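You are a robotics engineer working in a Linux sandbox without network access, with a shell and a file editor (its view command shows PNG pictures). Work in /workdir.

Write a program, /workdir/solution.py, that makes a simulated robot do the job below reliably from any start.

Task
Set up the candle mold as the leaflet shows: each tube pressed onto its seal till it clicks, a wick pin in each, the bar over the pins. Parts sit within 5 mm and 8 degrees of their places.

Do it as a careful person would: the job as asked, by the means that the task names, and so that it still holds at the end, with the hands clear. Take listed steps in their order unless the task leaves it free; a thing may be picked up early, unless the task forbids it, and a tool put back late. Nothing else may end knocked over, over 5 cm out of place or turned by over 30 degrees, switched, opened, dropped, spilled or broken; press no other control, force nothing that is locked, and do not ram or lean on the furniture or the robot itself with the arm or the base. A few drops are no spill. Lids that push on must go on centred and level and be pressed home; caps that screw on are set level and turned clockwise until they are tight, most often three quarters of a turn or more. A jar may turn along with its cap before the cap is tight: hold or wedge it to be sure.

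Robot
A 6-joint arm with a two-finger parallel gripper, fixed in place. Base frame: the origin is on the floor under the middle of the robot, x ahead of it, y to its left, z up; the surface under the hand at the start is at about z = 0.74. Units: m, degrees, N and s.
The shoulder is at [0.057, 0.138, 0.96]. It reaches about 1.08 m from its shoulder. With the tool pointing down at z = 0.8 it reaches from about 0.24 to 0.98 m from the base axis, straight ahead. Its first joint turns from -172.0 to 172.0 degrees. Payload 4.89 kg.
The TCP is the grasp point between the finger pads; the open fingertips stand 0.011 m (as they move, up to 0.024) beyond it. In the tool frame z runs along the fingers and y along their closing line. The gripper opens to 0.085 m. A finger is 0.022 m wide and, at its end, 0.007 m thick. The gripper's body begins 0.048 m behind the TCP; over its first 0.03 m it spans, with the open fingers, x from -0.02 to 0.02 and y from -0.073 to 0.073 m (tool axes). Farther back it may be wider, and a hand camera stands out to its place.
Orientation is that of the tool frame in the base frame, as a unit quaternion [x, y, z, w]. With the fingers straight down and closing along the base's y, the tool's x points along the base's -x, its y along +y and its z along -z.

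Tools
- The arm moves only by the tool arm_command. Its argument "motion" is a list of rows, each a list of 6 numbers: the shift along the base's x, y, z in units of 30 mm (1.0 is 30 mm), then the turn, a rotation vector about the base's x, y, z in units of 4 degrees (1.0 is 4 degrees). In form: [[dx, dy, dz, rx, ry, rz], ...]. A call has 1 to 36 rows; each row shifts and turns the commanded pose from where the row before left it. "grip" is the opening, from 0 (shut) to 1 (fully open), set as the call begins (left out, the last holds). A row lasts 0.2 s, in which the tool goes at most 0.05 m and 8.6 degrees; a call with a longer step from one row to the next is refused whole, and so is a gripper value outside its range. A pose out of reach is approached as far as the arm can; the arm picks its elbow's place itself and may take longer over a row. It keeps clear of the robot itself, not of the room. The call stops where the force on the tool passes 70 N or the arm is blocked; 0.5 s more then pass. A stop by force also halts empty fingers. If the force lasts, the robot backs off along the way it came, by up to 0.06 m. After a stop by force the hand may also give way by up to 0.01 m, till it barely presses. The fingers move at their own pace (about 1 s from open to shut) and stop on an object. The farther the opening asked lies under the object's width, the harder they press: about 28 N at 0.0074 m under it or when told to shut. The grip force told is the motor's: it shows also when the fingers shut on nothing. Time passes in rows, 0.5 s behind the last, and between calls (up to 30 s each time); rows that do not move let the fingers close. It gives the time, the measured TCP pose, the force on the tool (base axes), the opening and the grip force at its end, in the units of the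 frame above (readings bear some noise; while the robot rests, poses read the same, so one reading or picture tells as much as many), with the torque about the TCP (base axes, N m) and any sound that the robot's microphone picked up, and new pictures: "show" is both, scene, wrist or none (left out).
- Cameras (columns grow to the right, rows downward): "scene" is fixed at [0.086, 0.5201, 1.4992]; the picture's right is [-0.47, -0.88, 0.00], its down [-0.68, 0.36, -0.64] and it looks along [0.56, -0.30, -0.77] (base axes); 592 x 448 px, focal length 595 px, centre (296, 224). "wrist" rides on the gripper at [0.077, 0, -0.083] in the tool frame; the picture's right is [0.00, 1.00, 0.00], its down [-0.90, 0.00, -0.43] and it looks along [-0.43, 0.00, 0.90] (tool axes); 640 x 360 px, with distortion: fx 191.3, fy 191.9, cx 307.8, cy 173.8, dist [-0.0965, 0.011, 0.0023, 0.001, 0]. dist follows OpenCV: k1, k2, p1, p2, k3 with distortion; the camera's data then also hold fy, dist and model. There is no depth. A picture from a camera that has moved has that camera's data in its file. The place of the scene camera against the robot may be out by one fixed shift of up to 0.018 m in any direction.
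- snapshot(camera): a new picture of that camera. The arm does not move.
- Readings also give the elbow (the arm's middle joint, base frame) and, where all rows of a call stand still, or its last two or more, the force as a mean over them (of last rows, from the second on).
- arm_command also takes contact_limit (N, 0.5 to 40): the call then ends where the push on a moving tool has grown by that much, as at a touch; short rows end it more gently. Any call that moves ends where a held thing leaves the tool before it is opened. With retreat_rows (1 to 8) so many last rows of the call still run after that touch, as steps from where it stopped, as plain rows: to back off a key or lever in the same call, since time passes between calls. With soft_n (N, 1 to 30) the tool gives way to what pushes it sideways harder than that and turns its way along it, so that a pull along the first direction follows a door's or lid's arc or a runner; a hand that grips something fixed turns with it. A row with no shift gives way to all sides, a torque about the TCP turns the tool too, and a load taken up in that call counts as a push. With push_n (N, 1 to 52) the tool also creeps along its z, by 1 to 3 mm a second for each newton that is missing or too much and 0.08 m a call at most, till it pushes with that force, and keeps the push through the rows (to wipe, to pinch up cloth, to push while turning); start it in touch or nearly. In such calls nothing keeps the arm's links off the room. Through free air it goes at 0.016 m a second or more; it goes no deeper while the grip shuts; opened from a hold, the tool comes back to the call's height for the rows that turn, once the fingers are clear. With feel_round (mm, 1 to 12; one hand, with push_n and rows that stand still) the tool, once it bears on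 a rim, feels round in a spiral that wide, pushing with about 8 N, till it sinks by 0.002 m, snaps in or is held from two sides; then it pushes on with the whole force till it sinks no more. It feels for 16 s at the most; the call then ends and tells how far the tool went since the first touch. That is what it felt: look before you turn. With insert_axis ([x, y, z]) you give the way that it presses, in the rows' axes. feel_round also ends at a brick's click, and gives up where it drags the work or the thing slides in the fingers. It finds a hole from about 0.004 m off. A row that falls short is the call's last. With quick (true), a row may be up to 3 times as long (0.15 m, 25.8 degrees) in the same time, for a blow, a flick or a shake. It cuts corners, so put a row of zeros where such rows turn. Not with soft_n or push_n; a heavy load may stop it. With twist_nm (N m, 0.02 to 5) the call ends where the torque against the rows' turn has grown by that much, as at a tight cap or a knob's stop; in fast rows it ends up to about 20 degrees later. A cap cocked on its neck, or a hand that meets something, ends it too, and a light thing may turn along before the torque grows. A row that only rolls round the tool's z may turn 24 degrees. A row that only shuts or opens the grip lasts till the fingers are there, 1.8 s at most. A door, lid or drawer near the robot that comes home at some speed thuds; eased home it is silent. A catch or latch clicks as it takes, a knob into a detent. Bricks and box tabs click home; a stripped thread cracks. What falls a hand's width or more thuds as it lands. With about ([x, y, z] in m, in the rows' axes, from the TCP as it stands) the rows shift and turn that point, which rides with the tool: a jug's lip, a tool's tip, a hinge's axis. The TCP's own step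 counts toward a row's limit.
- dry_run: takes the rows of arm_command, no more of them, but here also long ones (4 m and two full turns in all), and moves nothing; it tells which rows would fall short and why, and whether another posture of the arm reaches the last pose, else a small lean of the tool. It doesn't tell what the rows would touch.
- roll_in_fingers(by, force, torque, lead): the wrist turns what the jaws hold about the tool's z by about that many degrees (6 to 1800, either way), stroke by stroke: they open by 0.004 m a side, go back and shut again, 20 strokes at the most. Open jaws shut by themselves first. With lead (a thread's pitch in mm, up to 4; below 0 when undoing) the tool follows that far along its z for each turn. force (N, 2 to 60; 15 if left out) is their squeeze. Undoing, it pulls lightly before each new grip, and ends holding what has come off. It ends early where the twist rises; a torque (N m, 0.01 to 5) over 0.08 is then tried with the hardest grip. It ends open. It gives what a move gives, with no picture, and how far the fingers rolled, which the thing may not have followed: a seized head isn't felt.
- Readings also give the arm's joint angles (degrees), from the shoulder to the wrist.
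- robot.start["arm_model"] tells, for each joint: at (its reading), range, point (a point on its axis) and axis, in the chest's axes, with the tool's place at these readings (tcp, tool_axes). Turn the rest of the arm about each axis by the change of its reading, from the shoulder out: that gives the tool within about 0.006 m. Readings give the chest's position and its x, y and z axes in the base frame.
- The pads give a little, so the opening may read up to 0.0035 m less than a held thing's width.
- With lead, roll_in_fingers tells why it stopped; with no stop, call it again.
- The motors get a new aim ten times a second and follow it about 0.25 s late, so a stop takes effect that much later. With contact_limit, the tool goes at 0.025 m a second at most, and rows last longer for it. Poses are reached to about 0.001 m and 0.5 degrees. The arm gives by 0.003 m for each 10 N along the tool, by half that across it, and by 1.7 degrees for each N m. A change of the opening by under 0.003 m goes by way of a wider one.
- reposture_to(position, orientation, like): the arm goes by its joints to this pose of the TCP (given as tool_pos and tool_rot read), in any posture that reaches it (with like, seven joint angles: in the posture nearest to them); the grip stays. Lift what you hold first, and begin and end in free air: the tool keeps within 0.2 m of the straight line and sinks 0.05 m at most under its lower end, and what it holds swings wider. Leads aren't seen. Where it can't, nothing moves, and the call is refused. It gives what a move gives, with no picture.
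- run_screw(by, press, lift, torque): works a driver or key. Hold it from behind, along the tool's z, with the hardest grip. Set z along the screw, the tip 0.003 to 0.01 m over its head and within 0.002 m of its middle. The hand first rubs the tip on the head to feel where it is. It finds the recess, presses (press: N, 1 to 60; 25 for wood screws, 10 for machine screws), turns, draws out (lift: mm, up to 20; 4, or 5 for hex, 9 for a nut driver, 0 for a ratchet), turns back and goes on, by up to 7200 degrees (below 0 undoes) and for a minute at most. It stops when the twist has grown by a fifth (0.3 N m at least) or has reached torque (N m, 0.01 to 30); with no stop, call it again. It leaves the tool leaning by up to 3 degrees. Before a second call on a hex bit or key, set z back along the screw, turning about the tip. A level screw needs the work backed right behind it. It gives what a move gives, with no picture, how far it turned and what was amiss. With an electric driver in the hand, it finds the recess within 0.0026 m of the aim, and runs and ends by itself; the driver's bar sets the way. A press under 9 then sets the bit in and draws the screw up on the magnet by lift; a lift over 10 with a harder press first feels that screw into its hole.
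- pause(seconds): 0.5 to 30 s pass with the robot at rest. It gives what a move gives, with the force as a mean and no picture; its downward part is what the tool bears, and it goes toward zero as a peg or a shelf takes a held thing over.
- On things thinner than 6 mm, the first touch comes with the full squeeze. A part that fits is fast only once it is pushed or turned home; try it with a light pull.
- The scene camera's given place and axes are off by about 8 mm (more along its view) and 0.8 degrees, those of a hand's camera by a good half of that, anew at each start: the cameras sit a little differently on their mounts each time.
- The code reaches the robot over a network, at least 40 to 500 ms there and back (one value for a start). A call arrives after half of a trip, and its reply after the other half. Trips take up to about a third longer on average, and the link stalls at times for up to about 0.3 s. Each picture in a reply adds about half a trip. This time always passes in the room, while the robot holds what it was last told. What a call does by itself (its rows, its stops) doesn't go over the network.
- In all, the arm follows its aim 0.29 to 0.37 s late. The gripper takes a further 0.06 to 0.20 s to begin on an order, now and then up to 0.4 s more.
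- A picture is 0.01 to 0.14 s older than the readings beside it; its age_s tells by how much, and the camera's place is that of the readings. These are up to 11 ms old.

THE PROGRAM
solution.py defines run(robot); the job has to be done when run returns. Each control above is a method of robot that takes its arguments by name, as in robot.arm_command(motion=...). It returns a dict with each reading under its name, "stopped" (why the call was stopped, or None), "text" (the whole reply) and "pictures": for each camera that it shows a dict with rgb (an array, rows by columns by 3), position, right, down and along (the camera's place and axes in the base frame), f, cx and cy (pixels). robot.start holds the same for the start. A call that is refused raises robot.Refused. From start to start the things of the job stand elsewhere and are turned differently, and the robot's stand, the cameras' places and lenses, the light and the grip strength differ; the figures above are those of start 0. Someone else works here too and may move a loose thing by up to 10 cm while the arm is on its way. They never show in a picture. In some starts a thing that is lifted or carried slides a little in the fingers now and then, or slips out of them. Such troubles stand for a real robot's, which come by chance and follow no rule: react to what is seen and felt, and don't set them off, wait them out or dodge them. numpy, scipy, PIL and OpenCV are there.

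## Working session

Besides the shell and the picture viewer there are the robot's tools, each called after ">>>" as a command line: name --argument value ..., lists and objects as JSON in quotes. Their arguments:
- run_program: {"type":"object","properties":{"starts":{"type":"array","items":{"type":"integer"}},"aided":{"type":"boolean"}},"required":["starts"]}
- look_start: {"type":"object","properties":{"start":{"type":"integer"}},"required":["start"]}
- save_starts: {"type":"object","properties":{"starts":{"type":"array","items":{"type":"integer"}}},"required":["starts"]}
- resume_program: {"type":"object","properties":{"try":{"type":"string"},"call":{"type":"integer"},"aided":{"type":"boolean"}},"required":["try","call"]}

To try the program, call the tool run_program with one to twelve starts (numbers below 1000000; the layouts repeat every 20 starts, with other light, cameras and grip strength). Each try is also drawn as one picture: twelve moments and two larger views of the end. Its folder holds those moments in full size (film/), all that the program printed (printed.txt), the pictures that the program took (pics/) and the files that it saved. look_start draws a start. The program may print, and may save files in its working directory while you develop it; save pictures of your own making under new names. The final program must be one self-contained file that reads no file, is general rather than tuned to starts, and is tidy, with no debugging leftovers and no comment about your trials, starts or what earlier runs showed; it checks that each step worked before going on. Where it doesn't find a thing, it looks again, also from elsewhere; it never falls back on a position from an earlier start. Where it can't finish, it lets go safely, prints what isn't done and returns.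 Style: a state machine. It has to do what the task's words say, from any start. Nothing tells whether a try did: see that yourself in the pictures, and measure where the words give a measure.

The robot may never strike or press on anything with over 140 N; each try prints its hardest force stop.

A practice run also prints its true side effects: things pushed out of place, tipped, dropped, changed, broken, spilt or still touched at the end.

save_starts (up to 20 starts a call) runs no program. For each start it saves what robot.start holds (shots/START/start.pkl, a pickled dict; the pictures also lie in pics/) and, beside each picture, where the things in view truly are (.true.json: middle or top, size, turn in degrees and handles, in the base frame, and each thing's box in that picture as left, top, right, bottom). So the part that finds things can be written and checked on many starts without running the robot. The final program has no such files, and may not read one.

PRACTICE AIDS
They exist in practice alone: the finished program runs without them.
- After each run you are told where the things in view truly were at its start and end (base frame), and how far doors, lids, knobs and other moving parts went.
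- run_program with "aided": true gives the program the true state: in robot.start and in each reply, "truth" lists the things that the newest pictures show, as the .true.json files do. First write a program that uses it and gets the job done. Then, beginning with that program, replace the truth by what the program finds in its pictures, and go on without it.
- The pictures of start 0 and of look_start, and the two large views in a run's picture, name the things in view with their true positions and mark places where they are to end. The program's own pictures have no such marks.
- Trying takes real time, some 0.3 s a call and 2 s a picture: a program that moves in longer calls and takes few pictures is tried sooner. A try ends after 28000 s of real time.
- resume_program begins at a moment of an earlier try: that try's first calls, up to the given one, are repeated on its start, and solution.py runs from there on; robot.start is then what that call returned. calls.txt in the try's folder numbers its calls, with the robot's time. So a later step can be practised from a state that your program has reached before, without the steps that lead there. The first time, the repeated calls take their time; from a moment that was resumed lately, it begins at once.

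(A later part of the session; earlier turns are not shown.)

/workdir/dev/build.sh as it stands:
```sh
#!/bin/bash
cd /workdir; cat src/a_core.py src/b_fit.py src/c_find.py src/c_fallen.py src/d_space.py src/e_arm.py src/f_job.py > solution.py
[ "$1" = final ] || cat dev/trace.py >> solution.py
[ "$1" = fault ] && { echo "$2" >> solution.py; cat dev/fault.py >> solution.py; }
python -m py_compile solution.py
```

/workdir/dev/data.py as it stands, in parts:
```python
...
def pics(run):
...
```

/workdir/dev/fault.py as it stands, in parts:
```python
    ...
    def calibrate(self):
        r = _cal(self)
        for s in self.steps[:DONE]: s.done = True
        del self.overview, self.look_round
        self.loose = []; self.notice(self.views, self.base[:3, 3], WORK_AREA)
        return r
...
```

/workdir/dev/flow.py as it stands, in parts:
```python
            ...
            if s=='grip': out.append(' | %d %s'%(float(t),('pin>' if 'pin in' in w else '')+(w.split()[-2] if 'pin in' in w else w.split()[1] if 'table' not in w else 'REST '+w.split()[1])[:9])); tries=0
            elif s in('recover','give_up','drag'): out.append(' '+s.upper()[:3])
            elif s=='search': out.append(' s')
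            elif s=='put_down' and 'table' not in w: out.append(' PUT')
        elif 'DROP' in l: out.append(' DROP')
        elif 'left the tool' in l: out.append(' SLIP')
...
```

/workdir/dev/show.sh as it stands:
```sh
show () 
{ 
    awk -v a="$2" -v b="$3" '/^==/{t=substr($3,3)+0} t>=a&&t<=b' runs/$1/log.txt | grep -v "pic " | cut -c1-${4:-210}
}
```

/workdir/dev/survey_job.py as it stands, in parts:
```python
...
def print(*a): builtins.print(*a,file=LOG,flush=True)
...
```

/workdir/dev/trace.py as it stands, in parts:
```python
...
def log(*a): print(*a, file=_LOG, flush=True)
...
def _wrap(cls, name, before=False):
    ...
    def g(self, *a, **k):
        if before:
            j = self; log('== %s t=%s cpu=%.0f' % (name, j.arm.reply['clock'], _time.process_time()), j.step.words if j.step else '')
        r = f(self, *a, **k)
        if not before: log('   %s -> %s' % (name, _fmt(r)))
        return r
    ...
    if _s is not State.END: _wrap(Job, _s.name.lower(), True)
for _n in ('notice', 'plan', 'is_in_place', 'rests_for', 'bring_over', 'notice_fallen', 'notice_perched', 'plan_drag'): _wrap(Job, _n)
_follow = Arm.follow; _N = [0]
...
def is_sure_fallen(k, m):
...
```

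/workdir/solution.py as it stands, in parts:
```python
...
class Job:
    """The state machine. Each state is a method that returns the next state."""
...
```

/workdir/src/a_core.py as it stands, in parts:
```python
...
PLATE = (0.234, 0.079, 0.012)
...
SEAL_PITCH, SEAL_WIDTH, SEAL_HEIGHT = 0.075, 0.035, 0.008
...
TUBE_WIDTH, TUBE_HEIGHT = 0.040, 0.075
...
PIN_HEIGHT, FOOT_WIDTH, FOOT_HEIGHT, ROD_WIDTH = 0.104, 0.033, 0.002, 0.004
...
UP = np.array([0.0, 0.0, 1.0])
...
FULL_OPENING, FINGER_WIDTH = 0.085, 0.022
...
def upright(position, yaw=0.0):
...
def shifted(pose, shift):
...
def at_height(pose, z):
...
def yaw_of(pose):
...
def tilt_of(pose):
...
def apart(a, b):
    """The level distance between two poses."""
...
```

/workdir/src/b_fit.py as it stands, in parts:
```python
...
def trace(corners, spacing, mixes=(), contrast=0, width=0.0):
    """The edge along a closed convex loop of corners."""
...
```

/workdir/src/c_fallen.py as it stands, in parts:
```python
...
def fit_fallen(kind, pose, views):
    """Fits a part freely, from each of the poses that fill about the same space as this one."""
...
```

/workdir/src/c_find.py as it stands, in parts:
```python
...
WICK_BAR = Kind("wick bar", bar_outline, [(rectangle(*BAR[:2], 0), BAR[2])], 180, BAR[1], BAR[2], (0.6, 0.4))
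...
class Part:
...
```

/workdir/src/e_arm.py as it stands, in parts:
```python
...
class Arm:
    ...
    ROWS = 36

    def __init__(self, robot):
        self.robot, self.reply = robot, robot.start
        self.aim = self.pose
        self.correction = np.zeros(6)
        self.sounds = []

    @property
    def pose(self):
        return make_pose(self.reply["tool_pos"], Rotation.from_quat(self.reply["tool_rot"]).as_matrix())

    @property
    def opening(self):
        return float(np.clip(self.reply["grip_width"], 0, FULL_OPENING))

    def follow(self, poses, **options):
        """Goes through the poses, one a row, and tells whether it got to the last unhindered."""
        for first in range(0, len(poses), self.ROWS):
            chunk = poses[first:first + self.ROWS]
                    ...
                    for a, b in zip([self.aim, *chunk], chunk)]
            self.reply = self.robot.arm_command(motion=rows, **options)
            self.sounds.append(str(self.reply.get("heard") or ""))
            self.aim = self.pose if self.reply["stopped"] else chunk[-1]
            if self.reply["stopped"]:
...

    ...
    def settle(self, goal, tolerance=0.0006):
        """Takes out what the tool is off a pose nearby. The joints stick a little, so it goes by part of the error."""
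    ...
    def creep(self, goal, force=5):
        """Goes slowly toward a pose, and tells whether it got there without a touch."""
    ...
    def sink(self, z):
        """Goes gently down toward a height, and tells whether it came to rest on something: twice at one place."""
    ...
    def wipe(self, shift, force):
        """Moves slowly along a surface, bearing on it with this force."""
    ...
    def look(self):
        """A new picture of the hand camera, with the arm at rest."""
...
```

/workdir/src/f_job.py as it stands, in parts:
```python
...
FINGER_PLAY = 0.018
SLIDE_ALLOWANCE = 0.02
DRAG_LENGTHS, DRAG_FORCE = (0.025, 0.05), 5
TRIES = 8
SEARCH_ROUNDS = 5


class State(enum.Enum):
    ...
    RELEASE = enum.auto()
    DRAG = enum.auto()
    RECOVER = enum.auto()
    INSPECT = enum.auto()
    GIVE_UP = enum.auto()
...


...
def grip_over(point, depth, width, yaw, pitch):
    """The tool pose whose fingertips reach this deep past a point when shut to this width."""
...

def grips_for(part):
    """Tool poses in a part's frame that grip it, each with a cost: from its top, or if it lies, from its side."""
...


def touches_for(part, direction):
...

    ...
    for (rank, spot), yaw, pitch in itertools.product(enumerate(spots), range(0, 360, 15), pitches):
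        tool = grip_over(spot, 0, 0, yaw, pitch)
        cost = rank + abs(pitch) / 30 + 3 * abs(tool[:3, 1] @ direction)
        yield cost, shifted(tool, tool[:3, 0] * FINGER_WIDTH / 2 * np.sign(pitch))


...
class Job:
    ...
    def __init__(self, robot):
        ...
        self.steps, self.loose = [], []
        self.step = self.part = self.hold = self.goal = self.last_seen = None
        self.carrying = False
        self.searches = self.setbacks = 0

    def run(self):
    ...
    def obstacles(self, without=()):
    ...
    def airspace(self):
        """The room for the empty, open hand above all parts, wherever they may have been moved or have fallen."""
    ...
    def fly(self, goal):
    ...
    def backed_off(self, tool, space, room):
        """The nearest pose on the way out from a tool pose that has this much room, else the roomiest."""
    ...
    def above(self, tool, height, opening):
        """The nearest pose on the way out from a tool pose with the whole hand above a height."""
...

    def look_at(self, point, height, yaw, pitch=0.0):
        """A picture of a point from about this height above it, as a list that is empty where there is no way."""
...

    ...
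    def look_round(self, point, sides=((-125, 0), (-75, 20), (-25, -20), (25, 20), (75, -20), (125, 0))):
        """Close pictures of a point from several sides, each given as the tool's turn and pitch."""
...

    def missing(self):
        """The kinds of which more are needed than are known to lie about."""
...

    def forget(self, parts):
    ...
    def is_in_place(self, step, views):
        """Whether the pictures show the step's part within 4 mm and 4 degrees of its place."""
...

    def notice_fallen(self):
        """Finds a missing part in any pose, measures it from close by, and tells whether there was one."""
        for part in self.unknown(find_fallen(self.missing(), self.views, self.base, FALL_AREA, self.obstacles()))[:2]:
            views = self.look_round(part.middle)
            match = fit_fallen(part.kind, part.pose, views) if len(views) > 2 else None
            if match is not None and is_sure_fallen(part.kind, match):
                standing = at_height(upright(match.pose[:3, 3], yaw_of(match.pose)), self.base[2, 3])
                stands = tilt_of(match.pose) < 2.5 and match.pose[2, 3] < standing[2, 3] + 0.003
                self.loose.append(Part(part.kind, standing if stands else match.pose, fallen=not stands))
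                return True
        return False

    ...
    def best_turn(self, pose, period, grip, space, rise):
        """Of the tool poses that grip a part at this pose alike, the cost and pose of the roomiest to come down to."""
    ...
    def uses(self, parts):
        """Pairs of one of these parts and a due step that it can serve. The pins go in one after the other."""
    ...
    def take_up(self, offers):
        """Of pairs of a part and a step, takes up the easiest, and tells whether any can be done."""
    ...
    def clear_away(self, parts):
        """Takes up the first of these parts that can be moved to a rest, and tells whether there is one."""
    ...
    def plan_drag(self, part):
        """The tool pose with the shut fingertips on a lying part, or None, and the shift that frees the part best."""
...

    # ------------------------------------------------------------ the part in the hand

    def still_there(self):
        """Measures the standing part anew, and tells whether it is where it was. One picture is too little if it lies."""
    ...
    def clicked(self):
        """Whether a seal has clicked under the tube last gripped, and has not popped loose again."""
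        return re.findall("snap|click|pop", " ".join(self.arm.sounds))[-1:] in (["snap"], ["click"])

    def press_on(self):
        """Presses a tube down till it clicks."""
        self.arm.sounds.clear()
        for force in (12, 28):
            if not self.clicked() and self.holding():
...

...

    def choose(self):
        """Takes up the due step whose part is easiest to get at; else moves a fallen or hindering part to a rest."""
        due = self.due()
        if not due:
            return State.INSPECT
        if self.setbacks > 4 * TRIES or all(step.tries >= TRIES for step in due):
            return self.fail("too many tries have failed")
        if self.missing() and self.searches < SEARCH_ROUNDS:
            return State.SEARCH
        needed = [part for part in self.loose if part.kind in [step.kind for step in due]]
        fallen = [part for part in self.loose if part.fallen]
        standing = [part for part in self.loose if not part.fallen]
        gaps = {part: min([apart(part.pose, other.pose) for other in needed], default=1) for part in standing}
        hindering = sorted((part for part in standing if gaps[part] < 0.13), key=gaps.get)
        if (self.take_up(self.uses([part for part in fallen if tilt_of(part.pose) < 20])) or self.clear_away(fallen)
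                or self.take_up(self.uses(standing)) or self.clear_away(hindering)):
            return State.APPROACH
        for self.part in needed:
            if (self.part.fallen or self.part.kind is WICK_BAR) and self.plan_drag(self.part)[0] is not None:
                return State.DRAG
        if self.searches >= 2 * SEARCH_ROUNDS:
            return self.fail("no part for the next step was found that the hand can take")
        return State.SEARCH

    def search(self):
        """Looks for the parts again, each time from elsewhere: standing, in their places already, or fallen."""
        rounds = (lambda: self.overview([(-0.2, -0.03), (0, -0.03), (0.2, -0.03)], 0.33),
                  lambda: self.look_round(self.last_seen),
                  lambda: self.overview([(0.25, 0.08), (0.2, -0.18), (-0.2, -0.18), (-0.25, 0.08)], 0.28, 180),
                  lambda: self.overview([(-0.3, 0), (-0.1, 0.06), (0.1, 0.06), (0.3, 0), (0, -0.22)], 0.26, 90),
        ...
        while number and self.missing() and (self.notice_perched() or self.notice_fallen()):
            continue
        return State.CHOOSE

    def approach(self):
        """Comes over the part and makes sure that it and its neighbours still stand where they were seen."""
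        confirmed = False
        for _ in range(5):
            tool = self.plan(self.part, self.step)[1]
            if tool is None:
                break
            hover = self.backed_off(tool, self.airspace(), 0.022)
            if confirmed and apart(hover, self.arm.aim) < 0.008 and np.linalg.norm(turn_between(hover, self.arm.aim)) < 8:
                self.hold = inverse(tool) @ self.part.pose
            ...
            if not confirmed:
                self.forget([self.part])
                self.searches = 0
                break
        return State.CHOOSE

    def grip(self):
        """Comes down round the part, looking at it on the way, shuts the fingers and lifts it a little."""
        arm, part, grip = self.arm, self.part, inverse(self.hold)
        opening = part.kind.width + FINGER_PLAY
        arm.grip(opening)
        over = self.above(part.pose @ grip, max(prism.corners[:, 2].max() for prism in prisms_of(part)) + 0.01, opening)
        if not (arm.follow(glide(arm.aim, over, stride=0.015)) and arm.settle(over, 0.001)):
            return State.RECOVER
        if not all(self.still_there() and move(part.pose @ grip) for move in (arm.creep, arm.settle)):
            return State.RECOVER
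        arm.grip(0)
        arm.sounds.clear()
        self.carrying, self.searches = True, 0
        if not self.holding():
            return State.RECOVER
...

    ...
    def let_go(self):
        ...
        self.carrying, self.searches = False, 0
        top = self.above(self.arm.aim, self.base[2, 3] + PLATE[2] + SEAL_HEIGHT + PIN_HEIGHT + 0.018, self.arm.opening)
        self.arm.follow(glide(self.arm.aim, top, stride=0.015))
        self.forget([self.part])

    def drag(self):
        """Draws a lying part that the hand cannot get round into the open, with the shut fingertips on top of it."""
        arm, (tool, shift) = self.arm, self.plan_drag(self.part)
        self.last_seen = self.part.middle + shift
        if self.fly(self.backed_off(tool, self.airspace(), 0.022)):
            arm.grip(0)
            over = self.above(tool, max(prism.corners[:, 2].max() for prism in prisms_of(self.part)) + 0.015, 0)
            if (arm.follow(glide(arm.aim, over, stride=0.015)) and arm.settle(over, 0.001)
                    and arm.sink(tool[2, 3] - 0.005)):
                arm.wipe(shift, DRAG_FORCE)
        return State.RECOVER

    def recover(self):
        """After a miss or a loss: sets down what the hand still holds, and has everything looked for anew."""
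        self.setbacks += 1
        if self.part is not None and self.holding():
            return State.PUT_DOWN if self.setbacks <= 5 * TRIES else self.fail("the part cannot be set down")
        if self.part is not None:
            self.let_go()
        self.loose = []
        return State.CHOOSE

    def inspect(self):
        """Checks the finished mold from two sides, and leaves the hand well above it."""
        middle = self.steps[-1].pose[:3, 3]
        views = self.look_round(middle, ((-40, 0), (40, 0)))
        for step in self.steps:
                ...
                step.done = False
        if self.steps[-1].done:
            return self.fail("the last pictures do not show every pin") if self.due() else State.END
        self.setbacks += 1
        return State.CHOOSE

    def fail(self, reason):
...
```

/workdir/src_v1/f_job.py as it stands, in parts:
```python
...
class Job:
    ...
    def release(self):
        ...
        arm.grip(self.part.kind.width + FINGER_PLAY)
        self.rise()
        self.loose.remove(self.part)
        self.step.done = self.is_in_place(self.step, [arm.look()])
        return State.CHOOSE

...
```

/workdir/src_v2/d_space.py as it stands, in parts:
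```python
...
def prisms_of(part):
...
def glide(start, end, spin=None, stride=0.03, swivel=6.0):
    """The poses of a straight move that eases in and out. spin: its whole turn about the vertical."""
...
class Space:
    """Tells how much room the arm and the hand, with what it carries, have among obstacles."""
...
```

```bash
cd /workdir; source dev/show.sh; show 026_start42 530 556 220; show 026_start42 989 1055 220; python dev/t_v.py 2>&1 | tail -1; cat dev/t_v.py
```

```text
== choose t=530.2 cpu=42 the bar over the pins
   rests_for -> [wick bar [498.1 278.8 738.9] y-45.0 t0.0, wick bar [501.4 282.  746.8] y135.0 t41.1]
   plan -> [inf, None]
   plan -> [inf, None]
   plan_drag -> [[568.4 401.  785.2] y60.0 t150.0, [-30.7 -40.    0. ]]
== drag t=530.2 cpu=44 the bar over the pins
   plan_drag -> [[568.4 401.  785.2] y60.0 t150.0, [-30.7 -40.    0. ]]
     #60 53 {'grip': 1.0} [568.9 398.3 883.7] err [ 0.5 -2.7 -1.5] F [0.0, -1.2, 0.3] g 0.0851  
     #61 1 {'grip': 0.0} [568.9 398.3 883.7] err [ 0.5 -2.7 -1.5] F [-0.9, 1.1, -0.3] g 0.0001  
     #62 8 {} [569.3 398.3 803.3] err [ 0.9 -2.7 -1.9] F [0.3, -0.4, 0.2] g 0.0001  
     #65 8 {'contact_limit': 2.5} [569.1 400.7 780. ] err [ 0.7 -0.3 -0.2] F [-0.3, 0.0, -0.2] g 0.0001  
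== recover t=555.8 cpu=46 the bar over the pins
     #66 11 {} [568.3 400.2 907.5] err [-0.1 -0.8 -0.7] F [0.7, -1.1, 0.3] g 0.0001  
== recover t=989.9 cpu=109 the bar over the pins
     #217 1 {'grip': 0.49411764705882344} [606.5 500.  928. ] err [ 0.3  0.7 -2. ] F [0.1, 0.3, 0.5] g 0.0414  
== choose t=992.3 cpu=109 the bar over the pins
== search t=992.3 cpu=109 the bar over the pins
     #219 33 {'grip': 1.0} [470.1 533.6 984.4] err [-0.5 -0.5 -1.5] F [0.2, 0.0, 0.5] g 0.0853  
       true [0.688, 0.447, 0.754] -27.0 9 in tool [ -93.3 -215.7  229.6]
     #221 10 {'grip': 1.0} [613.  391.4 983.6] err [ 1.  -1.2 -2.3] F [-0.4, -0.3, 0.5] g 0.0853  
       true [0.688, 0.447, 0.754] -27.0 9 in tool [-92.1 -14.3 229.6]
     #223 10 {'grip': 1.0} [753.8 250.6 984.2] err [ 0.4 -0.6 -1.7] F [-0.7, 0.0, -0.1] g 0.0853  
       true [0.688, 0.447, 0.754] -27.0 9 in tool [-91.3 184.9 231.1]
   notice -> [wick bar [690.6 450.  738.9] y-29.0 t0.0]
== choose t=1008.1 cpu=113 the bar over the pins
   plan -> [2.7684, [765.  408.8 766. ] y151.0 t180.0]
== approach t=1008.1 cpu=113 the bar over the pins
   plan -> [2.7684, [765.  408.8 766. ] y151.0 t180.0]
     #225 16 {'grip': 1.0} [765.2 407.8 876.5] err [ 0.2 -1.  -1.5] F [-0.1, 0.3, 0.5] g 0.0853  
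       true [0.688, 0.447, 0.754] -27.0 9 in tool [ 86.6  -3.1 122.5]
   notice -> [wick bar [688.4 447.3 738.9] y-27.5 t0.0]
   plan -> [2.4137, [763.8 408.  766. ] y152.5 t180.0]
== grip t=1017.3 cpu=116 the bar over the pins
     #227 1 {'grip': 0.49411764705882344} [765.2 407.6 876.5] err [ 0.2 -1.2 -1.5] F [0.1, -0.4, -0.1] g 0.0425  
     #228 9 {} [763.6 406.7 785.5] err [-0.2 -1.3 -0.5] F [-0.4, -0.1, 0.9] g 0.0425  
       true [0.688, 0.447, 0.754] -27.0 9 in tool [86.   0.  31.5]
   fit [689.5 447.5 738.9] y-27.7 t0.0 seen [63. 67.] found [68. 67.]
     #231 7 {'contact_limit': 5} [765.9 409.1 764.5] err [ 1.2  1.1 -1.5] F [-0.4, 0.3, 0.2] g 0.0425  
       true [0.688, 0.447, 0.754] -27.0 9 in tool [86.6 -2.4 10.9]
   fit [689.9 447.1 738.9] y-27.7 t0.0 seen [61. 67.] found [58. 58.]
== recover t=1028.8 cpu=116 the bar over the pins
     #233 12 {} [765.7 408.  904.4] err [ 1.  -0.  -1.6] F [0.1, 0.0, -0.6] g 0.0425  
== choose t=1032.0 cpu=116 the bar over the pins
== search t=1032.0 cpu=116 the bar over the pins
     #234 21 {'grip': 1.0} [470.4 534.1 984.5] err [-0.2  0.  -1.4] F [0.5, -0.5, -0.3] g 0.0852  
       true [0.688, 0.447, 0.754] -27.0 9 in tool [ -93.3 -215.4  230.2]
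     #236 10 {'grip': 1.0} [613.2 391.8 984.3] err [ 1.2 -0.8 -1.6] F [0.6, -0.6, -0.5] g 0.0852  
       true [0.688, 0.447, 0.754] -27.0 9 in tool [-91.9 -13.7 230.2]
     #238 10 {'grip': 1.0} [752.9 251.1 984.4] err [-0.5 -0.1 -1.5] F [-0.4, -0.5, -0.4] g 0.0852  
       true [0.688, 0.447, 0.754] -27.0 9 in tool [-91.4 184.4 230.9]
   notice -> [wick bar [690.4 449.8 738.9] y-28.8 t0.0]
== choose t=1045.4 cpu=120 the bar over the pins
   plan -> [2.7676, [764.8 408.8 766. ] y151.2 t180.0]
== approach t=1045.4 cpu=120 the bar over the pins
   plan -> [2.7676, [764.8 408.8 766. ] y151.2 t180.0]
     #240 16 {'grip': 1.0} [766.3 408.3 876.6] err [ 1.5 -0.5 -1.4] F [0.4, -0.3, 1.1] g 0.0852  
       true [0.688, 0.447, 0.754] -27.0 9 in tool [ 87.4  -3.9 122.3]
   notice -> [wick bar [688.3 447.5 738.9] y-27.5 t0.0]
   plan -> [2.4146, [763.7 408.3 766. ] y152.5 t180.0]
== grip t=1054.4 cpu=123 the bar over the pins
     #242 1 {'grip': 0.49411764705882344} [766.2 408.4 876.6] err [ 1.4 -0.4 -1.4] F [0.5, 0.6, 0.2] g 0.0417  
     #243 9 {} [764.5 408.6 782.6] err [ 0.8  0.3 -3.4] F [0.3, 0.6, -0.3] g 0.0417  
       true [0.688, 0.447, 0.754] -27.0 9 in tool [84.9 -0.4 31.4]
   fit [688.5 448.2 738.9] y-27.7 t0.0 seen [63. 67.] found [71. 50.]
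     #246 7 {'contact_limit': 5} [764.  408.4 766.5] err [ 0.3 -0.3  0.5] F [0.5, -1.0, 0.2] g 0.0417  
       true [0.688, 0.447, 0.754] -27.0 9 in tool [85.3 -1.3 12.2]
   fit [688.8 447.8 738.9] y-27.7 t0.0 seen [61. 67.] found [61. 54.]
IndexError: list index out of range
from data import *
run=sys.argv[1]; P=pics(run); ims=[]
print(P[-1]['correction']*[1000,1000,1000,1,1,1], P[-1]['base'][:3,3]*1000)
for i in map(int,sys.argv[2:]):
    p=P[i]; v=p['view']; kind=KINDS[p['part'][0]]
    pose=v.tool@p['hold'] if p['where'][-2] in('measure_hold',) or 'measure_hold' in p['where'] else p['part'][1]
    c=apply(pose,UP*kind.height*.8); x,y=np.clip(v.project(c)-[105,90],0,[430,180]).astype(int)
    print(i,p['where'],p['reply']['pictures']['wrist'].get('age_s'))
    ims.append(overlay(g,v,[(kind.outline,pose)],3,(x,y,210,180)))
cv2.imwrite('/workdir/v/a.png',grid(ims,2))
```

```bash
cd /workdir; for f in runs/01[2-9]*/log.txt runs/02*/log.txt; do awk -v f=$f '/^==/{s=$0} / pop|crack|thud/{print f": "s" :: "$0}' $f; done | cut -c1-260 | sed 's/err.*F/F/' | head -40
```

```text
runs/013_start10/log.txt: == seat t=376.5 cpu=33 a wick pin in the round tube ::      #199 7 {'contact_limit': 5} [622.4 -21.6 915.4] F [-0.1, 0.3, -0.6] g 0.004 pop stopped in row 7: the force on the tool changed by as much as was asked; 
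runs/013_start11/log.txt: == seat t=193.1 cpu=19 the square tube on its seal ::      #91 3 {} [626.  337.  845.3] F [0.6, 0.3, -0.8] g 0.0403 pop 
runs/013_start11/log.txt: == carry t=303.2 cpu=25 a wick pin in the square tube ::      #146 22 {} [650.3 290.9 947. ] F [-0.2, -1.3, -0.6] g 0.0 thud stopped in row 20: the held thing left the tool; the commanded pose is now the measur
runs/013_start11/log.txt: == carry t=473.7 cpu=35 the bar over the pins ::      #235 22 {} [514.9 350.1 915.6] F [-2.2, -0.3, 1.5] g 0.0001 thud stopped in row 17: the held thing left the tool; the commanded pose is now the measured 
runs/013_start12/log.txt: == release t=182.0 cpu=20 the square tube on its seal ::      #84 1 {'grip': 0.6823529411764705} [625.3 407.1 815.7] F [0.2, -0.1, -0.3] g 0.0583 pop 
runs/013_start13/log.txt: == carry t=192.0 cpu=19 the square tube on its seal ::      #82 31 {} [ 719.1 -401.6  919.3] F [-0.8, -1.0, 0.5] g 0.0 thud stopped in row 21: the held thing left the tool; the commanded pose is now the measured o
runs/014_start1/log.txt: == carry t=271.2 cpu=24 a wick pin in the round tube ::      #127 3 {'grip': 0.18823529411764706} [524.1 449.4 964.4] F [-0.5, -0.1, -0.1] g 0.016 thud 
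runs/014_start1/log.txt: == carry t=316.4 cpu=27 a wick pin in the square tube ::      #146 4 {'grip': 0.18823529411764706} [601.5 357.4 968.4] F [0.4, -0.3, -0.9] g 0.0162 pop 
runs/015_start15/log.txt: == carry t=527.4 cpu=70 a wick pin in the square tube ::      #240 4 {'grip': 0.18823529411764706} [640.7 294.6 955.7] F [0.0, -0.3, 0.1] g 0.0159 thud 
runs/015_start15/log.txt: == put_down t=1188.1 cpu=191 the wick pin on the table ::      #446 24 {} [504.4 203.2 926.5] F [1.4, 0.8, -0.5] g 0.0 thud stopped in row 22: the held thing left the tool; the commanded pose is now the measured o
runs/015_start17/log.txt: == carry t=438.2 cpu=41 the bar over the pins ::      #243 3 {'grip': 0.4235294117647059} [553.9 654.3 943.6] F [0.5, 0.1, 0.8] g 0.0364 thud, thud 
runs/018_start22/log.txt: == carry t=238.1 cpu=27 a wick pin in the square tube ::      #124 1 {'grip': 0.18823529411764706} [624.8 407.6 956.3] F [0.3, -0.3, 0.0] g 0.0161 thud 
runs/018_start25/log.txt: == carry t=200.6 cpu=24 a wick pin in the round tube ::      #107 1 {'grip': 0.18823529411764706} [575.4 393.2 968.2] F [1.1, -0.3, 0.3] g 0.016 thud 
runs/019_start29/log.txt: == carry t=613.6 cpu=80 a wick pin in the six-sided tube ::      #283 1 {'grip': 0.18823529411764706} [750.9 213.1 968.6] F [0.0, 0.6, -0.1] g 0.0161 thud 
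runs/019_start33/log.txt: == seat t=346.2 cpu=45 a wick pin in the round tube ::      #205 6 {'contact_limit': 2.5} [ 705.5 -397.8  928.2] F [-0.4, 0.7, -0.3] g 0.0044 pop stopped in row 4: the force on the tool changed by as much as was a
runs/020_start43/log.txt: == carry t=465.6 cpu=48 the bar over the pins ::      #232 30 {} [288.3 571.7 936. ] F [-0.1, 0.1, 0.4] g 0.0001 thud stopped in row 20: the held thing left the tool; the commanded pose is now the measured o
runs/020_start43/log.txt: == carry t=514.2 cpu=53 the bar over the pins ::      #256 25 {} [177.2 482.5 935.8] F [0.0, -0.9, -0.1] g 0.0 thud stopped in row 13: the held thing left the tool; the commanded pose is now the measured one
runs/020_start53/log.txt: == carry t=166.3 cpu=22 the square tube on its seal ::      #82 31 {} [ 738.9 -387.4  929.7] F [-0.6, -1.2, 0.9] g 0.0 thud stopped in row 20: the held thing left the tool; the commanded pose is now the measured o
runs/023_start42/log.txt: == carry t=479.2 cpu=31 the bar over the pins ::      #59 1 {'grip': 0.3764705882352941} [589.5 363.8 808.7] F [-0.4, -1.3, 3.0] g 0.0325 pop 
runs/024_start42/log.txt: == carry t=594.0 cpu=43 the bar over the pins ::      #107 1 {'grip': 0.3764705882352941} [589.  370.4 782. ] F [-1.3, -1.3, -0.2] g 0.0318 pop 
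runs/026_start42/log.txt: == carry t=898.6 cpu=102 the bar over the pins ::      #184 1 {'grip': 0.3764705882352941} [599.4 365.3 834.1] F [0.3, 0.1, 0.2] g 0.0325 pop 
runs/026_start42/log.txt: == carry t=968.6 cpu=109 the bar over the pins ::      #213 1 {'grip': 0.3764705882352941} [606.6 499.5 784.3] F [1.2, 2.6, 0.6] g 0.0316 pop 
```

```bash
cd /workdir; cat > dev/t_pop.py <<'E'
import pickle,sys,re
for run in sys.argv[1:]:
    L=open(f'/workdir/runs/{run}/log.txt').read().split('\n')
    ev=[(int(re.search(r'#(\d+)',l).group(1)),re.search(r'snap|pop|click',l).group(0),re.search(r'F (\[.*?\])',l).group(1)) for l in L if re.search(r'^ +#\d+.*(snap|pop|click)',l)]
    P=pickle.load(open(f'/workdir/runs/{run}/pics.pkl','rb')); last={}; out=[(c,s+' '+f) for c,s,f in ev]
    for p in P:
        for t in p['reply'].get('truth',[]):
            if 'mold tube' in t['name'] and .789<=t['centre'][2]<=.793:
                k=t['name'][:3]; z=t['centre'][2]
                if last.get(k)!=z: out.append((p['call'],f'{k}={z}/{t["tilt"]}')); last[k]=z
    print(run,' '.join(f'#{c}:{s}' for c,s in sorted(out)))
E
python dev/t_pop.py 013_start10 013_start11 013_start12 014_start1 019_start33 023_start42 024_start42 026_start42 025_start42; ls runs/013_start12; python - <<'E'
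import pickle
P=pickle.load(open('/workdir/runs/026_start42/pics.pkl','rb'))
print([t for t in P[-1]['reply']['truth'] if 'tube' in t['name'] or 'base' in t['name']][:2]); print(P[-1]['reply'].keys())
E
```

```text
013_start10 #36:rou=0.789/0 #44:snap [-2.6, 1.3, -0.4] #47:rou=0.79/0 #61:six=0.789/0 #75:snap [-0.5, 0.5, 1.5] #78:six=0.79/0 #99:snap [-1.2, 0.2, -0.3] #102:squ=0.79/0 #199:pop [-0.1, 0.3, -0.6] #204:rou=0.793/9 #228:rou=0.791/0 #245:rou=0.793/10 #259:rou=0.791/3 #269:rou=0.79/0
013_start11 #33:rou=0.789/0 #43:snap [-2.7, -1.5, -1.2] #46:rou=0.79/0 #58:six=0.789/0 #68:snap [0.4, -0.5, 0.0] #71:six=0.79/0 #83:squ=0.789/0 #84:snap [-3.6, -4.8, 0.4] #85:squ=0.79/0 #91:pop [0.6, 0.3, -0.8] #102:snap [-1.0, 0.1, 0.7]
013_start12 #32:rou=0.789/0 #38:snap [1.0, -0.2, 0.1] #41:rou=0.79/0 #54:six=0.789/0 #63:snap [-0.4, 0.3, 1.2] #66:six=0.79/0 #77:squ=0.789/0 #83:snap [0.4, -0.3, 0.4] #84:pop [0.2, -0.1, -0.3] #86:squ=0.79/0
014_start1 #36:rou=0.789/0 #50:snap [-0.6, 0.1, -1.8] #53:rou=0.79/0 #67:six=0.79/0 #84:snap [-0.1, -3.3, 2.1] #99:squ=0.79/0 #107:snap [0.4, 0.7, -0.8] #146:pop [0.4, -0.3, -0.9] #152:squ=0.791/0
019_start33 #46:snap [1.9, -2.2, -5.5] #49:rou=0.79/0 #69:six=0.789/0 #78:snap [-0.5, -1.1, 0.0] #81:six=0.79/0 #93:squ=0.79/0 #104:snap [0.2, 0.2, -0.1] #205:pop [-0.4, 0.7, -0.3] #207:rou=0.791/0 #215:snap [0.0, 0.2, -0.9] #227:rou=0.79/0
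023_start42 #2:rou=0.79/0 #2:six=0.79/0 #2:squ=0.79/0 #59:pop [-0.4, -1.3, 3.0] #66:squ=0.791/0
024_start42 #2:rou=0.79/0 #2:six=0.79/0 #2:squ=0.79/0 #107:pop [-1.3, -1.3, -0.2] #114:squ=0.791/0 #310:snap [-1.5, -0.4, -1.0] #314:squ=0.79/0
026_start42 #2:rou=0.79/0 #2:six=0.79/0 #2:squ=0.79/0 #184:pop [0.3, 0.1, 0.2] #191:squ=0.791/0 #213:pop [1.2, 2.6, 0.6] #220:rou=0.791/0
025_start42 #2:rou=0.79/0 #2:six=0.79/0 #2:squ=0.79/0
calls.txt
film
film.png
log.txt
pics
pics.pkl
printed.txt
solution.py
[{'name': 'round mold tube', 'centre': [0.573, 0.46, 0.791], 'size': [0.044, 0.044, 0.075], 'yaw': 174.0, 'tilt': 0, 'foot_top_z': [0.753, 0.828]}, {'name': 'square mold tube', 'centre': [0.626, 0.407, 0.791], 'size': [0.044, 0.044, 0.075], 'yaw': -135.0, 'tilt': 0, 'foot_top_z': [0.753, 0.828]}]
dict_keys(['stopped', 'text', 'clock', 'tool_pos', 'tool_rot', 'ft_force', 'mean force', 'torque', 'grip_width', 'finger_force', 'joint angles', 'elbow', "joints allow a turn about the tool's z of", 'chest position', 'chest axes', 'truth', 'pictures'])
```

```bash
cd /workdir; cat runs/0*/log.txt | grep -E "^ +#" | sed -E 's/.* g -?[0-9.e-]+ ?//; s/stopped.*//' | sort | uniq -c | sort -rn | head; for f in runs/020*/log.txt; do echo -n "$(grep -c ' snap' $f)/$(grep -c ' pop' $f) "; done; echo
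python - <<'E'
p='src/e_arm.py'; s=open(p).read()
s=s.replace('''        self.sounds = []
''','''        self.sounds = []
''')
s=s.replace('''            self.sounds.append(str(self.reply.get("heard") or ""))
''','''            self.sounds += re.findall("snap|click|pop", str(self.reply.get("heard")))
''')
s=s.replace('''    def follow(self, poses, **options):''','''    @property
    def clicks(self):
        """How many seals have been heard to take a tube, less those heard to pop loose."""
        return len(self.sounds) - 2 * self.sounds.count("pop")

    def follow(self, poses, **options):''')
open(p,'w').write(s)

p='src/f_job.py'; s=open(p).read()
s=s.replace("    DRAG = enum.auto()\n","    DRAG = enum.auto()\n    PRESS = enum.auto()\n")
s=s.replace("DRAG_LENGTHS, DRAG_FORCE = (0.025, 0.05), 5\n","DRAG_LENGTHS, DRAG_FORCE = (0.025, 0.05), 5\nRIM_OPENING, RIM_FORCE = 0.032, 15\n")
s=s.replace('''def grips_for(part):''','''def tips_on(point, opening, yaw, pitch):
    """The tool pose that has the lowest edge of its fingertips level with a point, and centred on it."""
    tool = grip_over(point, 0, opening, yaw, pitch)
    return shifted(tool, tool[:3, 0] * FINGER_WIDTH / 2 * np.sign(pitch))


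def grips_for(part):''')
s=s.replace('''        tool = grip_over(spot, 0, 0, yaw, pitch)
        cost = rank + abs(pitch) / 30 + 3 * abs(tool[:3, 1] @ direction)
        yield cost, shifted(tool, tool[:3, 0] * FINGER_WIDTH / 2 * np.sign(pitch))
''','''        tool = tips_on(spot, 0, yaw, pitch)
        yield rank + abs(pitch) / 30 + 3 * abs(tool[:3, 1] @ direction), tool
''')
s=s.replace('''        self.step = self.part = self.hold = self.goal = self.last_seen = None
        self.carrying = False
        self.searches = self.setbacks = 0
''','''        self.step = self.part = self.hold = self.goal = self.last_seen = self.doubted = None
        self.carrying = False
        self.searches = self.setbacks = self.presses = self.sounds_before = 0
''')
s=s.replace('''    def look_at(self, point, height, yaw, pitch=0.0):''','''    def hover_over(self, tool):
        return self.backed_off(tool, self.airspace(), 0.022)

    def come_down(self, tool, opening, part):
        """Sets the fingers, and goes toward a tool pose till they are just above a part."""
        self.arm.grip(opening)
        over = self.above(tool, max(prism.corners[:, 2].max() for prism in prisms_of(part)) + 0.01, opening)
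        return self.arm.follow(glide(self.arm.aim, over, stride=0.015)) and self.arm.settle(over, 0.001)

    def rise(self):
        """Draws the hand back till it is higher than the finished mold."""
        top = self.above(self.arm.aim, self.base[2, 3] + PLATE[2] + SEAL_HEIGHT + PIN_HEIGHT + 0.018, self.arm.opening)
        self.arm.follow(glide(self.arm.aim, top, stride=0.015))

    def look_at(self, point, height, yaw, pitch=0.0):''')
s=s.replace('''    def missing(self):''','''    def seated(self):
        return [step for step in self.steps if step.stage == 0 and step.done]

    def popped(self):
        """Whether, by the sounds, a tube that was pressed home has come loose."""
        return self.arm.clicks < len(self.seated())

    def missing(self):''')
s=s.replace('''            views = self.look_round(part.middle)
            match = fit_fallen(part.kind, part.pose, views) if len(views) > 2 else None
            if match is not None and is_sure_fallen(part.kind, match):
                standing = at_height(upright(match.pose[:3, 3], yaw_of(match.pose)), self.base[2, 3])
                stands = tilt_of(match.pose) < 2.5 and match.pose[2, 3] < standing[2, 3] + 0.003
                self.loose.append(Part(part.kind, standing if stands else match.pose, fallen=not stands))
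                return True
''','''            if self.measure_all_round(part):
                if tilt_of(part.pose) < 2.5 and part.pose[2, 3] < self.base[2, 3] + 0.003:
                    part = Part(part.kind, at_height(upright(part.pose[:3, 3], yaw_of(part.pose)), self.base[2, 3]))
                self.loose.append(part)
                return True
''')
s=s.replace('''    def notice_fallen(self):''','''    def measure_all_round(self, part):
        """Measures a part that may lie in any way from close by on all sides, and tells whether that worked."""
        views = self.look_round(part.middle)
        match = fit_fallen(part.kind, part.pose, views) if len(views) > 2 else None
        sure = match is not None and is_sure_fallen(part.kind, match)
        if sure:
            part.pose, part.fallen = match.pose, True
        return sure

    def notice_fallen(self):''')
s=s.replace('''        """Finds a missing part in any pose, measures it from close by, and tells whether there was one."""''','''        """Finds a missing part in any pose, and tells whether there was one."""''')
s=s.replace('''        return re.findall("snap|click|pop", " ".join(self.arm.sounds))[-1:] in (["snap"], ["click"])
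''','''        return len(self.arm.sounds) > self.sounds_before and self.arm.sounds[-1] != "pop"
''')
s=s.replace('''        self.arm.sounds.clear()
        for force''','''        self.sounds_before = len(self.arm.sounds)
        for force''')
a=s.index("    def choose(self):"); b=s.index("    def search(self):")
s=s[:a]+'''    def choose(self):
        """Takes up the due step whose part is easiest to get at; else frees a fallen or hemmed-in part."""
        due = self.due()
        fallen = [part for part in self.loose if part.fallen]
        standing = [part for part in self.loose if not part.fallen]
        if self.setbacks > 4 * TRIES or due and all(step.tries >= TRIES for step in due):
            return self.fail("too many tries have failed")
        if self.missing() and self.searches < SEARCH_ROUNDS:
            return State.SEARCH
        if self.popped() and self.presses < PRESS_ROUNDS and not fallen:
            return State.PRESS
        if not due:
            return State.INSPECT
        needed = [part for part in self.loose if part.kind in [step.kind for step in due]]
        gaps = {part: min([apart(part.pose, other.pose) for other in needed], default=1) for part in standing}
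        hindering = sorted((part for part in standing if gaps[part] < 0.13), key=gaps.get)
        if (self.take_up(self.uses([part for part in fallen if tilt_of(part.pose) < 20])) or self.clear_away(fallen)
                or self.take_up(self.uses(standing)) or self.clear_away(hindering)):
            return State.APPROACH
        for self.part in needed:
            if (self.part.fallen or self.part.kind is WICK_BAR) and self.plan_drag(self.part)[0] is not None:
                return State.DRAG
        if self.searches >= 2 * SEARCH_ROUNDS:
            return self.fail("no part for the next step was found that the hand can take")
        return State.SEARCH

'''+s[b:]
s=s.replace("SEARCH_ROUNDS = 5\n","SEARCH_ROUNDS = 5\nPRESS_ROUNDS = 3\n")
s=s.replace('''            continue
        return State.CHOOSE

    def approach''','''            continue
        for part in self.loose:
            if self.doubted is not None and not part.fallen and apart(part.pose, self.doubted) < 0.01:
                self.doubted = None
                self.measure_all_round(part)
        return State.CHOOSE

    def approach''')
s=s.replace('''        """Looks for the parts again, each time from elsewhere: standing, in their places already, or fallen."""''','''        """Looks for the parts again, each time from elsewhere: standing, in their places already, or fallen.

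        A part that turns up where a close picture did not show it standing may lean, and is measured all round.
        """''')
s=s.replace("            hover = self.backed_off(tool, self.airspace(), 0.022)\n","            hover = self.hover_over(tool)\n")
s=s.replace('''                self.forget([self.part])
                self.searches = 0
                break''','''                self.forget([self.part])
                self.searches, self.doubted = 0, self.part.pose
                break''')
s=s.replace('''        opening = part.kind.width + FINGER_PLAY
        arm.grip(opening)
        over = self.above(part.pose @ grip, max(prism.corners[:, 2].max() for prism in prisms_of(part)) + 0.01, opening)
        if not (arm.follow(glide(arm.aim, over, stride=0.015)) and arm.settle(over, 0.001)):
            return State.RECOVER
        if not all(self.still_there() and move(part.pose @ grip) for move in (arm.creep, arm.settle)):
            return State.RECOVER
        arm.grip(0)
        arm.sounds.clear()
        self.carrying, self.searches = True, 0
''','''        if not (self.come_down(part.pose @ grip, part.kind.width + FINGER_PLAY, part)
                and all(self.still_there() and move(part.pose @ grip) for move in (arm.creep, arm.settle))):
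            self.doubted = part.pose
            return State.RECOVER
        arm.grip(0)
        self.carrying, self.searches, self.sounds_before = True, 0, len(arm.sounds)
''')
s=s.replace('''        top = self.above(self.arm.aim, self.base[2, 3] + PLATE[2] + SEAL_HEIGHT + PIN_HEIGHT + 0.018, self.arm.opening)
        self.arm.follow(glide(self.arm.aim, top, stride=0.015))
        self.forget([self.part])
''','''        self.rise()
        self.forget([self.part])
''')
a=s.index("    def drag(self):"); b=s.index("    def recover(self):")
s=s[:a]+'''    def drag(self):
        """Draws a lying part that the hand cannot get round into the open, with the shut fingertips on top of it."""
        tool, shift = self.plan_drag(self.part)
        self.last_seen = self.part.middle + shift
        if self.fly(self.hover_over(tool)) and self.come_down(tool, 0, self.part) and self.arm.sink(tool[2, 3] - 0.009):
            self.arm.wipe(shift, DRAG_FORCE)
        return State.RECOVER

    def press(self):
        """Presses on the tubes' rims, the nearest first, till the loose one clicks; one that is off is set anew."""
        for step in sorted(self.seated(), key=lambda step: apart(step.pose, self.arm.pose)):
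            tool = self.plan_press(step)
            if not self.popped() or tool is None or not self.fly(self.hover_over(tool)):
                continue
            if self.steps[-1].done or self.is_in_place(step, [self.arm.look()]):
                if self.come_down(tool, RIM_OPENING, step):
                    self.arm.creep(shifted(tool, -UP * 0.008), RIM_FORCE)
                self.rise()
            else:
                self.searches, self.last_seen = 0, step.pose[:3, 3]
                for other in self.steps:
                    other.done = other.done and apart(other.pose, step.pose) > 0.01
        self.presses = self.presses + 1 if self.popped() else 0
        return State.CHOOSE

'''+s[b:]
s=s.replace('''    # ------------------------------------------------------------ the part in the hand
''','''    def plan_press(self, step):
        """The tool pose with both fingertips on the rim of a tube in its place, or None."""
        space = Space(self.kinematics, self.obstacles([step]), RIM_OPENING)
        for pitch in (0, 15, -15, 30, -30):
            tips = tips_on(UP * TUBE_HEIGHT, RIM_OPENING, 0, pitch)
            cost, tool = self.best_turn(step.pose, step.kind.period, tips, space, 0.06)
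            if cost < np.inf:
                return tool
        return None

    # ------------------------------------------------------------ the part in the hand
''')
s=s.replace('''        if self.steps[-1].done:
            return self.fail("the last pictures do not show every pin") if self.due() else State.END
        self.setbacks += 1
        return State.CHOOSE
''','''        if not self.steps[-1].done:
            self.setbacks += 1
            return State.CHOOSE
        if self.popped():
            print("Not done: a tube has popped off its seal and was not heard to click again.")
        return self.fail("the last pictures do not show every pin") if self.due() else State.END
''')
open(p,'w').write(s)
p='dev/trace.py'; s=open(p).read()
s=s.replace("j.step.words if j.step else '')","j.step.words if j.step else '', '' if name not in ('inspect', 'press', 'give_up') else 'CLICKS %d' % j.arm.clicks)")
s=s.replace("'plan_drag')","'plan_drag', 'plan_press', 'measure_all_round')")
open(p,'w').write(s)
p='dev/flow.py'; s=open(p).read()
s=s.replace("('recover','give_up','drag')","('recover','give_up','drag','press')")
s=s.replace("        elif 'DROP' in l","        elif ' pop' in l: out.append(' pop')\n        elif 'DROP' in l")
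s=s.replace("            elif s=='search'","            elif s=='inspect': out.append(' END'+w[-1])\n            elif s=='search'")
open(p,'w').write(s)
p='dev/fault.py'; s=open(p).read()
s=s.replace("        for s in self.steps[:DONE]: s.done = True\n","        for s in self.steps[:DONE]: s.done = True\n        self.arm.sounds += ['snap'] * min(DONE, 3)\n")
open(p,'w').write(s)
E
dev/build.sh fault "MODE='resume'; DONE=6; PLACES=[(0.01,-.0365,.026,0,25,0,0),(0.02,.046,.022,3,-25,0,0)]"
```

```text
   7709  
    142 snap 
     12 thud 
      9 pop 
      1 thud, thud 
3/0 3/0 3/0 3/0 3/0 3/0 3/0 3/0 3/0 3/0 3/0 3/0 
```

>>> resume_program --try "020_start42" --call 196 --aided true

```text
start 42: the program ran to its end; ended at 697 s after 153 calls; force stops 0; side effects: none; picture: runs/027_start42/film.png
truly, at the start (base frame, m): wick pin middle [0.581, 0.586, 0.792], turned 169.0 degrees; wick pin middle [0.765, 0.389, 0.792], turned -22.0 degrees; wick pin middle [0.73, 0.436, 0.792], turned -33.0 degrees; wick bar middle [0.725, 0.227, 0.747], turned 162.0 degrees; round mold tube middle [0.475, 0.275, 0.777], turned 157.0 degrees; square mold tube middle [0.555, 0.193, 0.777], turned -137.0 degrees; six-sided mold tube middle [0.371, 0.489, 0.777], turned 32.0 degrees
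truly, at the end (base frame, m): wick pin middle [0.573, 0.459, 0.812], turned 155.0 degrees; wick pin middle [0.625, 0.406, 0.812], turned -25.0 degrees; wick pin middle [0.678, 0.354, 0.812], turned -34.0 degrees; wick bar middle [0.625, 0.407, 0.834], turned 135.0 degrees; round mold tube middle [0.573, 0.46, 0.79], turned 173.0 degrees; square mold tube middle [0.626, 0.407, 0.79], turned -135.0 degrees; six-sided mold tube middle [0.679, 0.354, 0.79], turned 14.0 degrees; candle mold leaflet middle [0.812, 0.589, 0.873], turned -43.0 degrees
```

```bash
cd /workdir; python dev/flow.py 027; python dev/t_pop.py 027_start42; awk '/^==/{p=($2=="press")} p' runs/027_start42/log.txt | grep -vE "pic |true" | cut -c1-200 | head -60
```

```text
027_42  | 355 bar touch:carry pop DROP REC s PRE pop PRE DRA REC s | 531 bar DROP REC s DRA REC s | 644 bar END3
027_start42 #2:rou=0.79/0 #2:six=0.79/0 #2:squ=0.79/0 #16:pop [-0.7, 0.3, 0.4] #23:squ=0.791/0 #33:pop [-0.5, 0.0, 0.6] #39:snap [-0.4, 0.0, 2.3] #42:squ=0.79/0 #65:snap [-0.6, -0.7, 1.4]
== press t=412.5 cpu=23 the bar over the pins CLICKS 2
   plan_press -> [678.4 353.  849.4] y-105.0 t180.0
     #28 9 {'grip': 1.0} [678.8 353.5 878.2] err [0.4 0.5 0.8] F [-0.3, -0.3, -1.0] g 0.0848  
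   in place [678.3 353.  750.9] y-45.4 t0.0 seen [100. 100. 100.] found [ 97.  94. 100.] [-0.1 -0. ]
   is_in_place -> True
     #30 1 {'grip': 0.3764705882352941} [678.9 353.4 878.3] err [0.5 0.4 0.9] F [0.2, -0.8, -0.4] g 0.0324  
     #31 4 {} [679.3 353.3 862.2] err [0.9 0.3 0.8] F [-0.5, -0.3, -0.8] g 0.0324  
     #33 7 {'contact_limit': 15} [678.9 352.8 850.3] err [ 0.5 -0.2  8.9] F [-0.5, 0.0, 0.6] g 0.0324 pop stopped in row 7: the force on the tool changed by as much as was asked; the commanded pose no
     #34 6 {} [679.5 353.2 905.2] err [ 0.7  0.4 -1.1] F [-0.1, 0.3, 0.1] g 0.0324  
   plan_press -> [625.4 406.1 849.4] y-45.0 t180.0
     #35 14 {'grip': 1.0} [625.2 405.1 877. ] err [-0.2 -1.  -0.4] F [-0.2, 0.6, -0.6] g 0.0856  
   in place [625.2 407.1 750.9] y-44.4 t0.0 seen [100. 100. 100.] found [ 97.  98. 100.] [-0.2  1. ]
   is_in_place -> True
     #37 1 {'grip': 0.3764705882352941} [625.2 405.1 877. ] err [-0.2 -1.  -0.4] F [0.9, -0.5, 0.4] g 0.032  
     #38 4 {} [625.1 405.2 860.9] err [-0.3 -0.9 -0.5] F [0.7, -0.8, 0.4] g 0.032  
     #39 7 {'contact_limit': 15} [625.7 405.8 850.4] err [ 0.3 -0.3  9. ] F [-0.4, 0.0, 2.3] g 0.032 snap stopped in row 7: the force on the tool changed by as much as was asked; the commanded pose no
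     #40 6 {} [624.9 405.4 904.3] err [-0.8 -0.4 -2.1] F [0.2, -0.5, 0.5] g 0.0321  
   plan_press -> [572.4 459.1 849.4] y-45.0 t180.0
     #41 6 {'grip': 1.0} [571.8 459.5 876.9] err [-0.6  0.4 -0.5] F [1.3, 0.9, -0.3] g 0.0853  
   in place [572.  459.6 750.9] y-45.0 t0.0 seen [100. 100. 100.] found [ 97.  97. 100.] [-0.4  0.5]
   is_in_place -> True
     #43 1 {'grip': 0.3764705882352941} [571.9 459.3 876.9] err [-0.5  0.2 -0.5] F [-0.9, -0.4, 0.5] g 0.0318  
     #44 4 {} [571.2 457.7 860.7] err [-1.2 -1.4 -0.7] F [0.7, -0.1, -0.4] g 0.0318  
     #46 7 {'contact_limit': 15} [572.8 459.6 850.4] err [0.4 0.5 9. ] F [-0.3, 0.4, 1.9] g 0.0318  stopped in row 7: the force on the tool changed by as much as was asked; the commanded pose now lies
     #47 6 {} [572.3 459.7 905.6] err [-0.6  0.  -0.8] F [-0.2, 0.4, 0.0] g 0.0318  
== press t=450.8 cpu=23 the bar over the pins CLICKS 2
   plan_press -> [572.4 459.1 849.4] y-45.0 t180.0
     #48 4 {'grip': 1.0} [572.5 459.5 876.7] err [ 0.1  0.4 -0.7] F [0.6, 0.7, -0.1] g 0.0851  
   in place [572.2 459.6 750.9] y-45.0 t0.0 seen [100. 100. 100.] found [ 97.  97. 100.] [-0.2  0.5]
   is_in_place -> True
     #50 1 {'grip': 0.3764705882352941} [572.5 459.5 876.7] err [ 0.1  0.4 -0.7] F [0.1, 0.1, 0.5] g 0.0318  
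     #51 4 {} [571.6 458.  860.6] err [-0.8 -1.1 -0.8] F [0.1, -0.7, -0.5] g 0.0318  
     #53 7 {'contact_limit': 15} [572.6 460.2 850.4] err [0.2 1.1 9. ] F [0.3, -0.1, 0.5] g 0.0318  stopped in row 7: the force on the tool changed by as much as was asked; the commanded pose now lies
     #54 6 {} [572.  459.7 906.4] err [-0.5 -0.4  0. ] F [0.5, -0.1, 0.2] g 0.0318  
   plan_press -> [625.4 406.1 849.4] y-45.0 t180.0
     #55 6 {'grip': 1.0} [625.4 405.8 877.4] err [-0.  -0.3 -0. ] F [-1.1, 0.4, 0.7] g 0.085  
   in place [625.2 406.4 750.9] y-44.5 t0.0 seen [100. 100. 100.] found [ 97.  98. 100.] [-0.2  0.4]
   is_in_place -> True
     #57 1 {'grip': 0.3764705882352941} [625.5 405.7 877.4] err [ 0.1 -0.4 -0. ] F [0.4, -0.7, 0.2] g 0.0318  
     #58 4 {} [625.3 405.7 862.4] err [-0.1 -0.4  1. ] F [-0.3, 0.4, 0.5] g 0.0318  
     #59 7 {'contact_limit': 15} [625.6 406.4 850.3] err [0.2 0.3 8.9] F [-0.7, -0.6, 3.7] g 0.0318  stopped in row 7: the force on the tool changed by as much as was asked; the commanded pose now lie
     #60 6 {} [624.6 405.7 905.4] err [-1.  -0.7 -0.9] F [-0.1, -0.4, 0.3] g 0.0318  
   plan_press -> [678.4 353.  849.4] y-45.0 t180.0
     #61 6 {'grip': 1.0} [678.2 352.9 877.4] err [-0.2 -0.1 -0. ] F [-0.3, 0.6, 0.1] g 0.0847  
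   in place [678.5 353.2 750.9] y-45.4 t0.0 seen [100. 100. 100.] found [ 97.  97. 100.] [0.1 0.1]
   is_in_place -> True
     #63 1 {'grip': 0.3764705882352941} [678.1 353.  877.3] err [-0.3 -0.  -0.1] F [-0.2, -0.4, 0.2] g 0.032  
     #64 4 {} [678.  352.4 859.9] err [-0.4 -0.6 -1.5] F [-0.5, -0.2, -1.1] g 0.032  
     #65 7 {'contact_limit': 15} [678.4 352.8 850.3] err [-0.  -0.2  8.9] F [-0.6, -0.7, 1.4] g 0.032 snap stopped in row 7: the force on the tool changed by as much as was asked; the commanded pose n
     #66 6 {} [678.9 351.9 905.7] err [ 0.4 -1.  -0.6] F [-0.9, 0.2, -0.2] g 0.032  
```

```bash
cd /workdir; cat > dev/x_press.py <<'E'

def choose(self):
    arm = self.arm; R = collections.defaultdict(list)
    methods = {'push12': lambda t: arm.follow([arm.aim] * 8, push_n=12),
               'push12soft': lambda t: arm.follow([arm.aim] * 8, push_n=12, soft_n=2),
               'push7': lambda t: arm.follow([arm.aim] * 8, push_n=7),
               'slow12': lambda t: arm.follow(glide(arm.aim, shifted(t, -UP * .005), stride=.001), contact_limit=12)}
    for step in self.seated():
        tool = self.plan_press(step); self.fly(self.hover_over(tool)); self.come_down(tool, RIM_OPENING, step)
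        up = shifted(tool, UP * .006)
        def back():
            arm.aim = arm.pose; arm.follow(glide(arm.aim, up, stride=.005)); arm.settle(up, .001)
        for name, m in methods.items():
            for k in range(3):
                if k == 0:
                    arm.creep(shifted(tool, -UP * .001), 4); arm.follow(glide(arm.aim, shifted(arm.aim, tool[:3, 0] * .003), stride=.001)); arm.follow(glide(arm.aim, shifted(arm.aim, -tool[:3, 0] * .003), stride=.001)); back()
                b = arm.clicks
                try: m(tool)
                except self.robot.Refused as e: log('refused', e)
                f = arm.reply['ft_force']; back(); R[name].append('%d>%d(%.0f,%.0f)' % (b, arm.clicks, np.hypot(*f[:2]), f[2]))
            if arm.clicks < 3: arm.creep(shifted(tool, -UP * .008), 15); back(); R[name].append('fix%d' % arm.clicks)
        self.rise()
    for k, v in R.items(): print(k, *v)
    return State.END
Job.choose = choose
E
dev/build.sh fault "MODE='resume'; DONE=6; PLACES=[]"; cat dev/x_press.py >> solution.py
```

```text
(no output)
```

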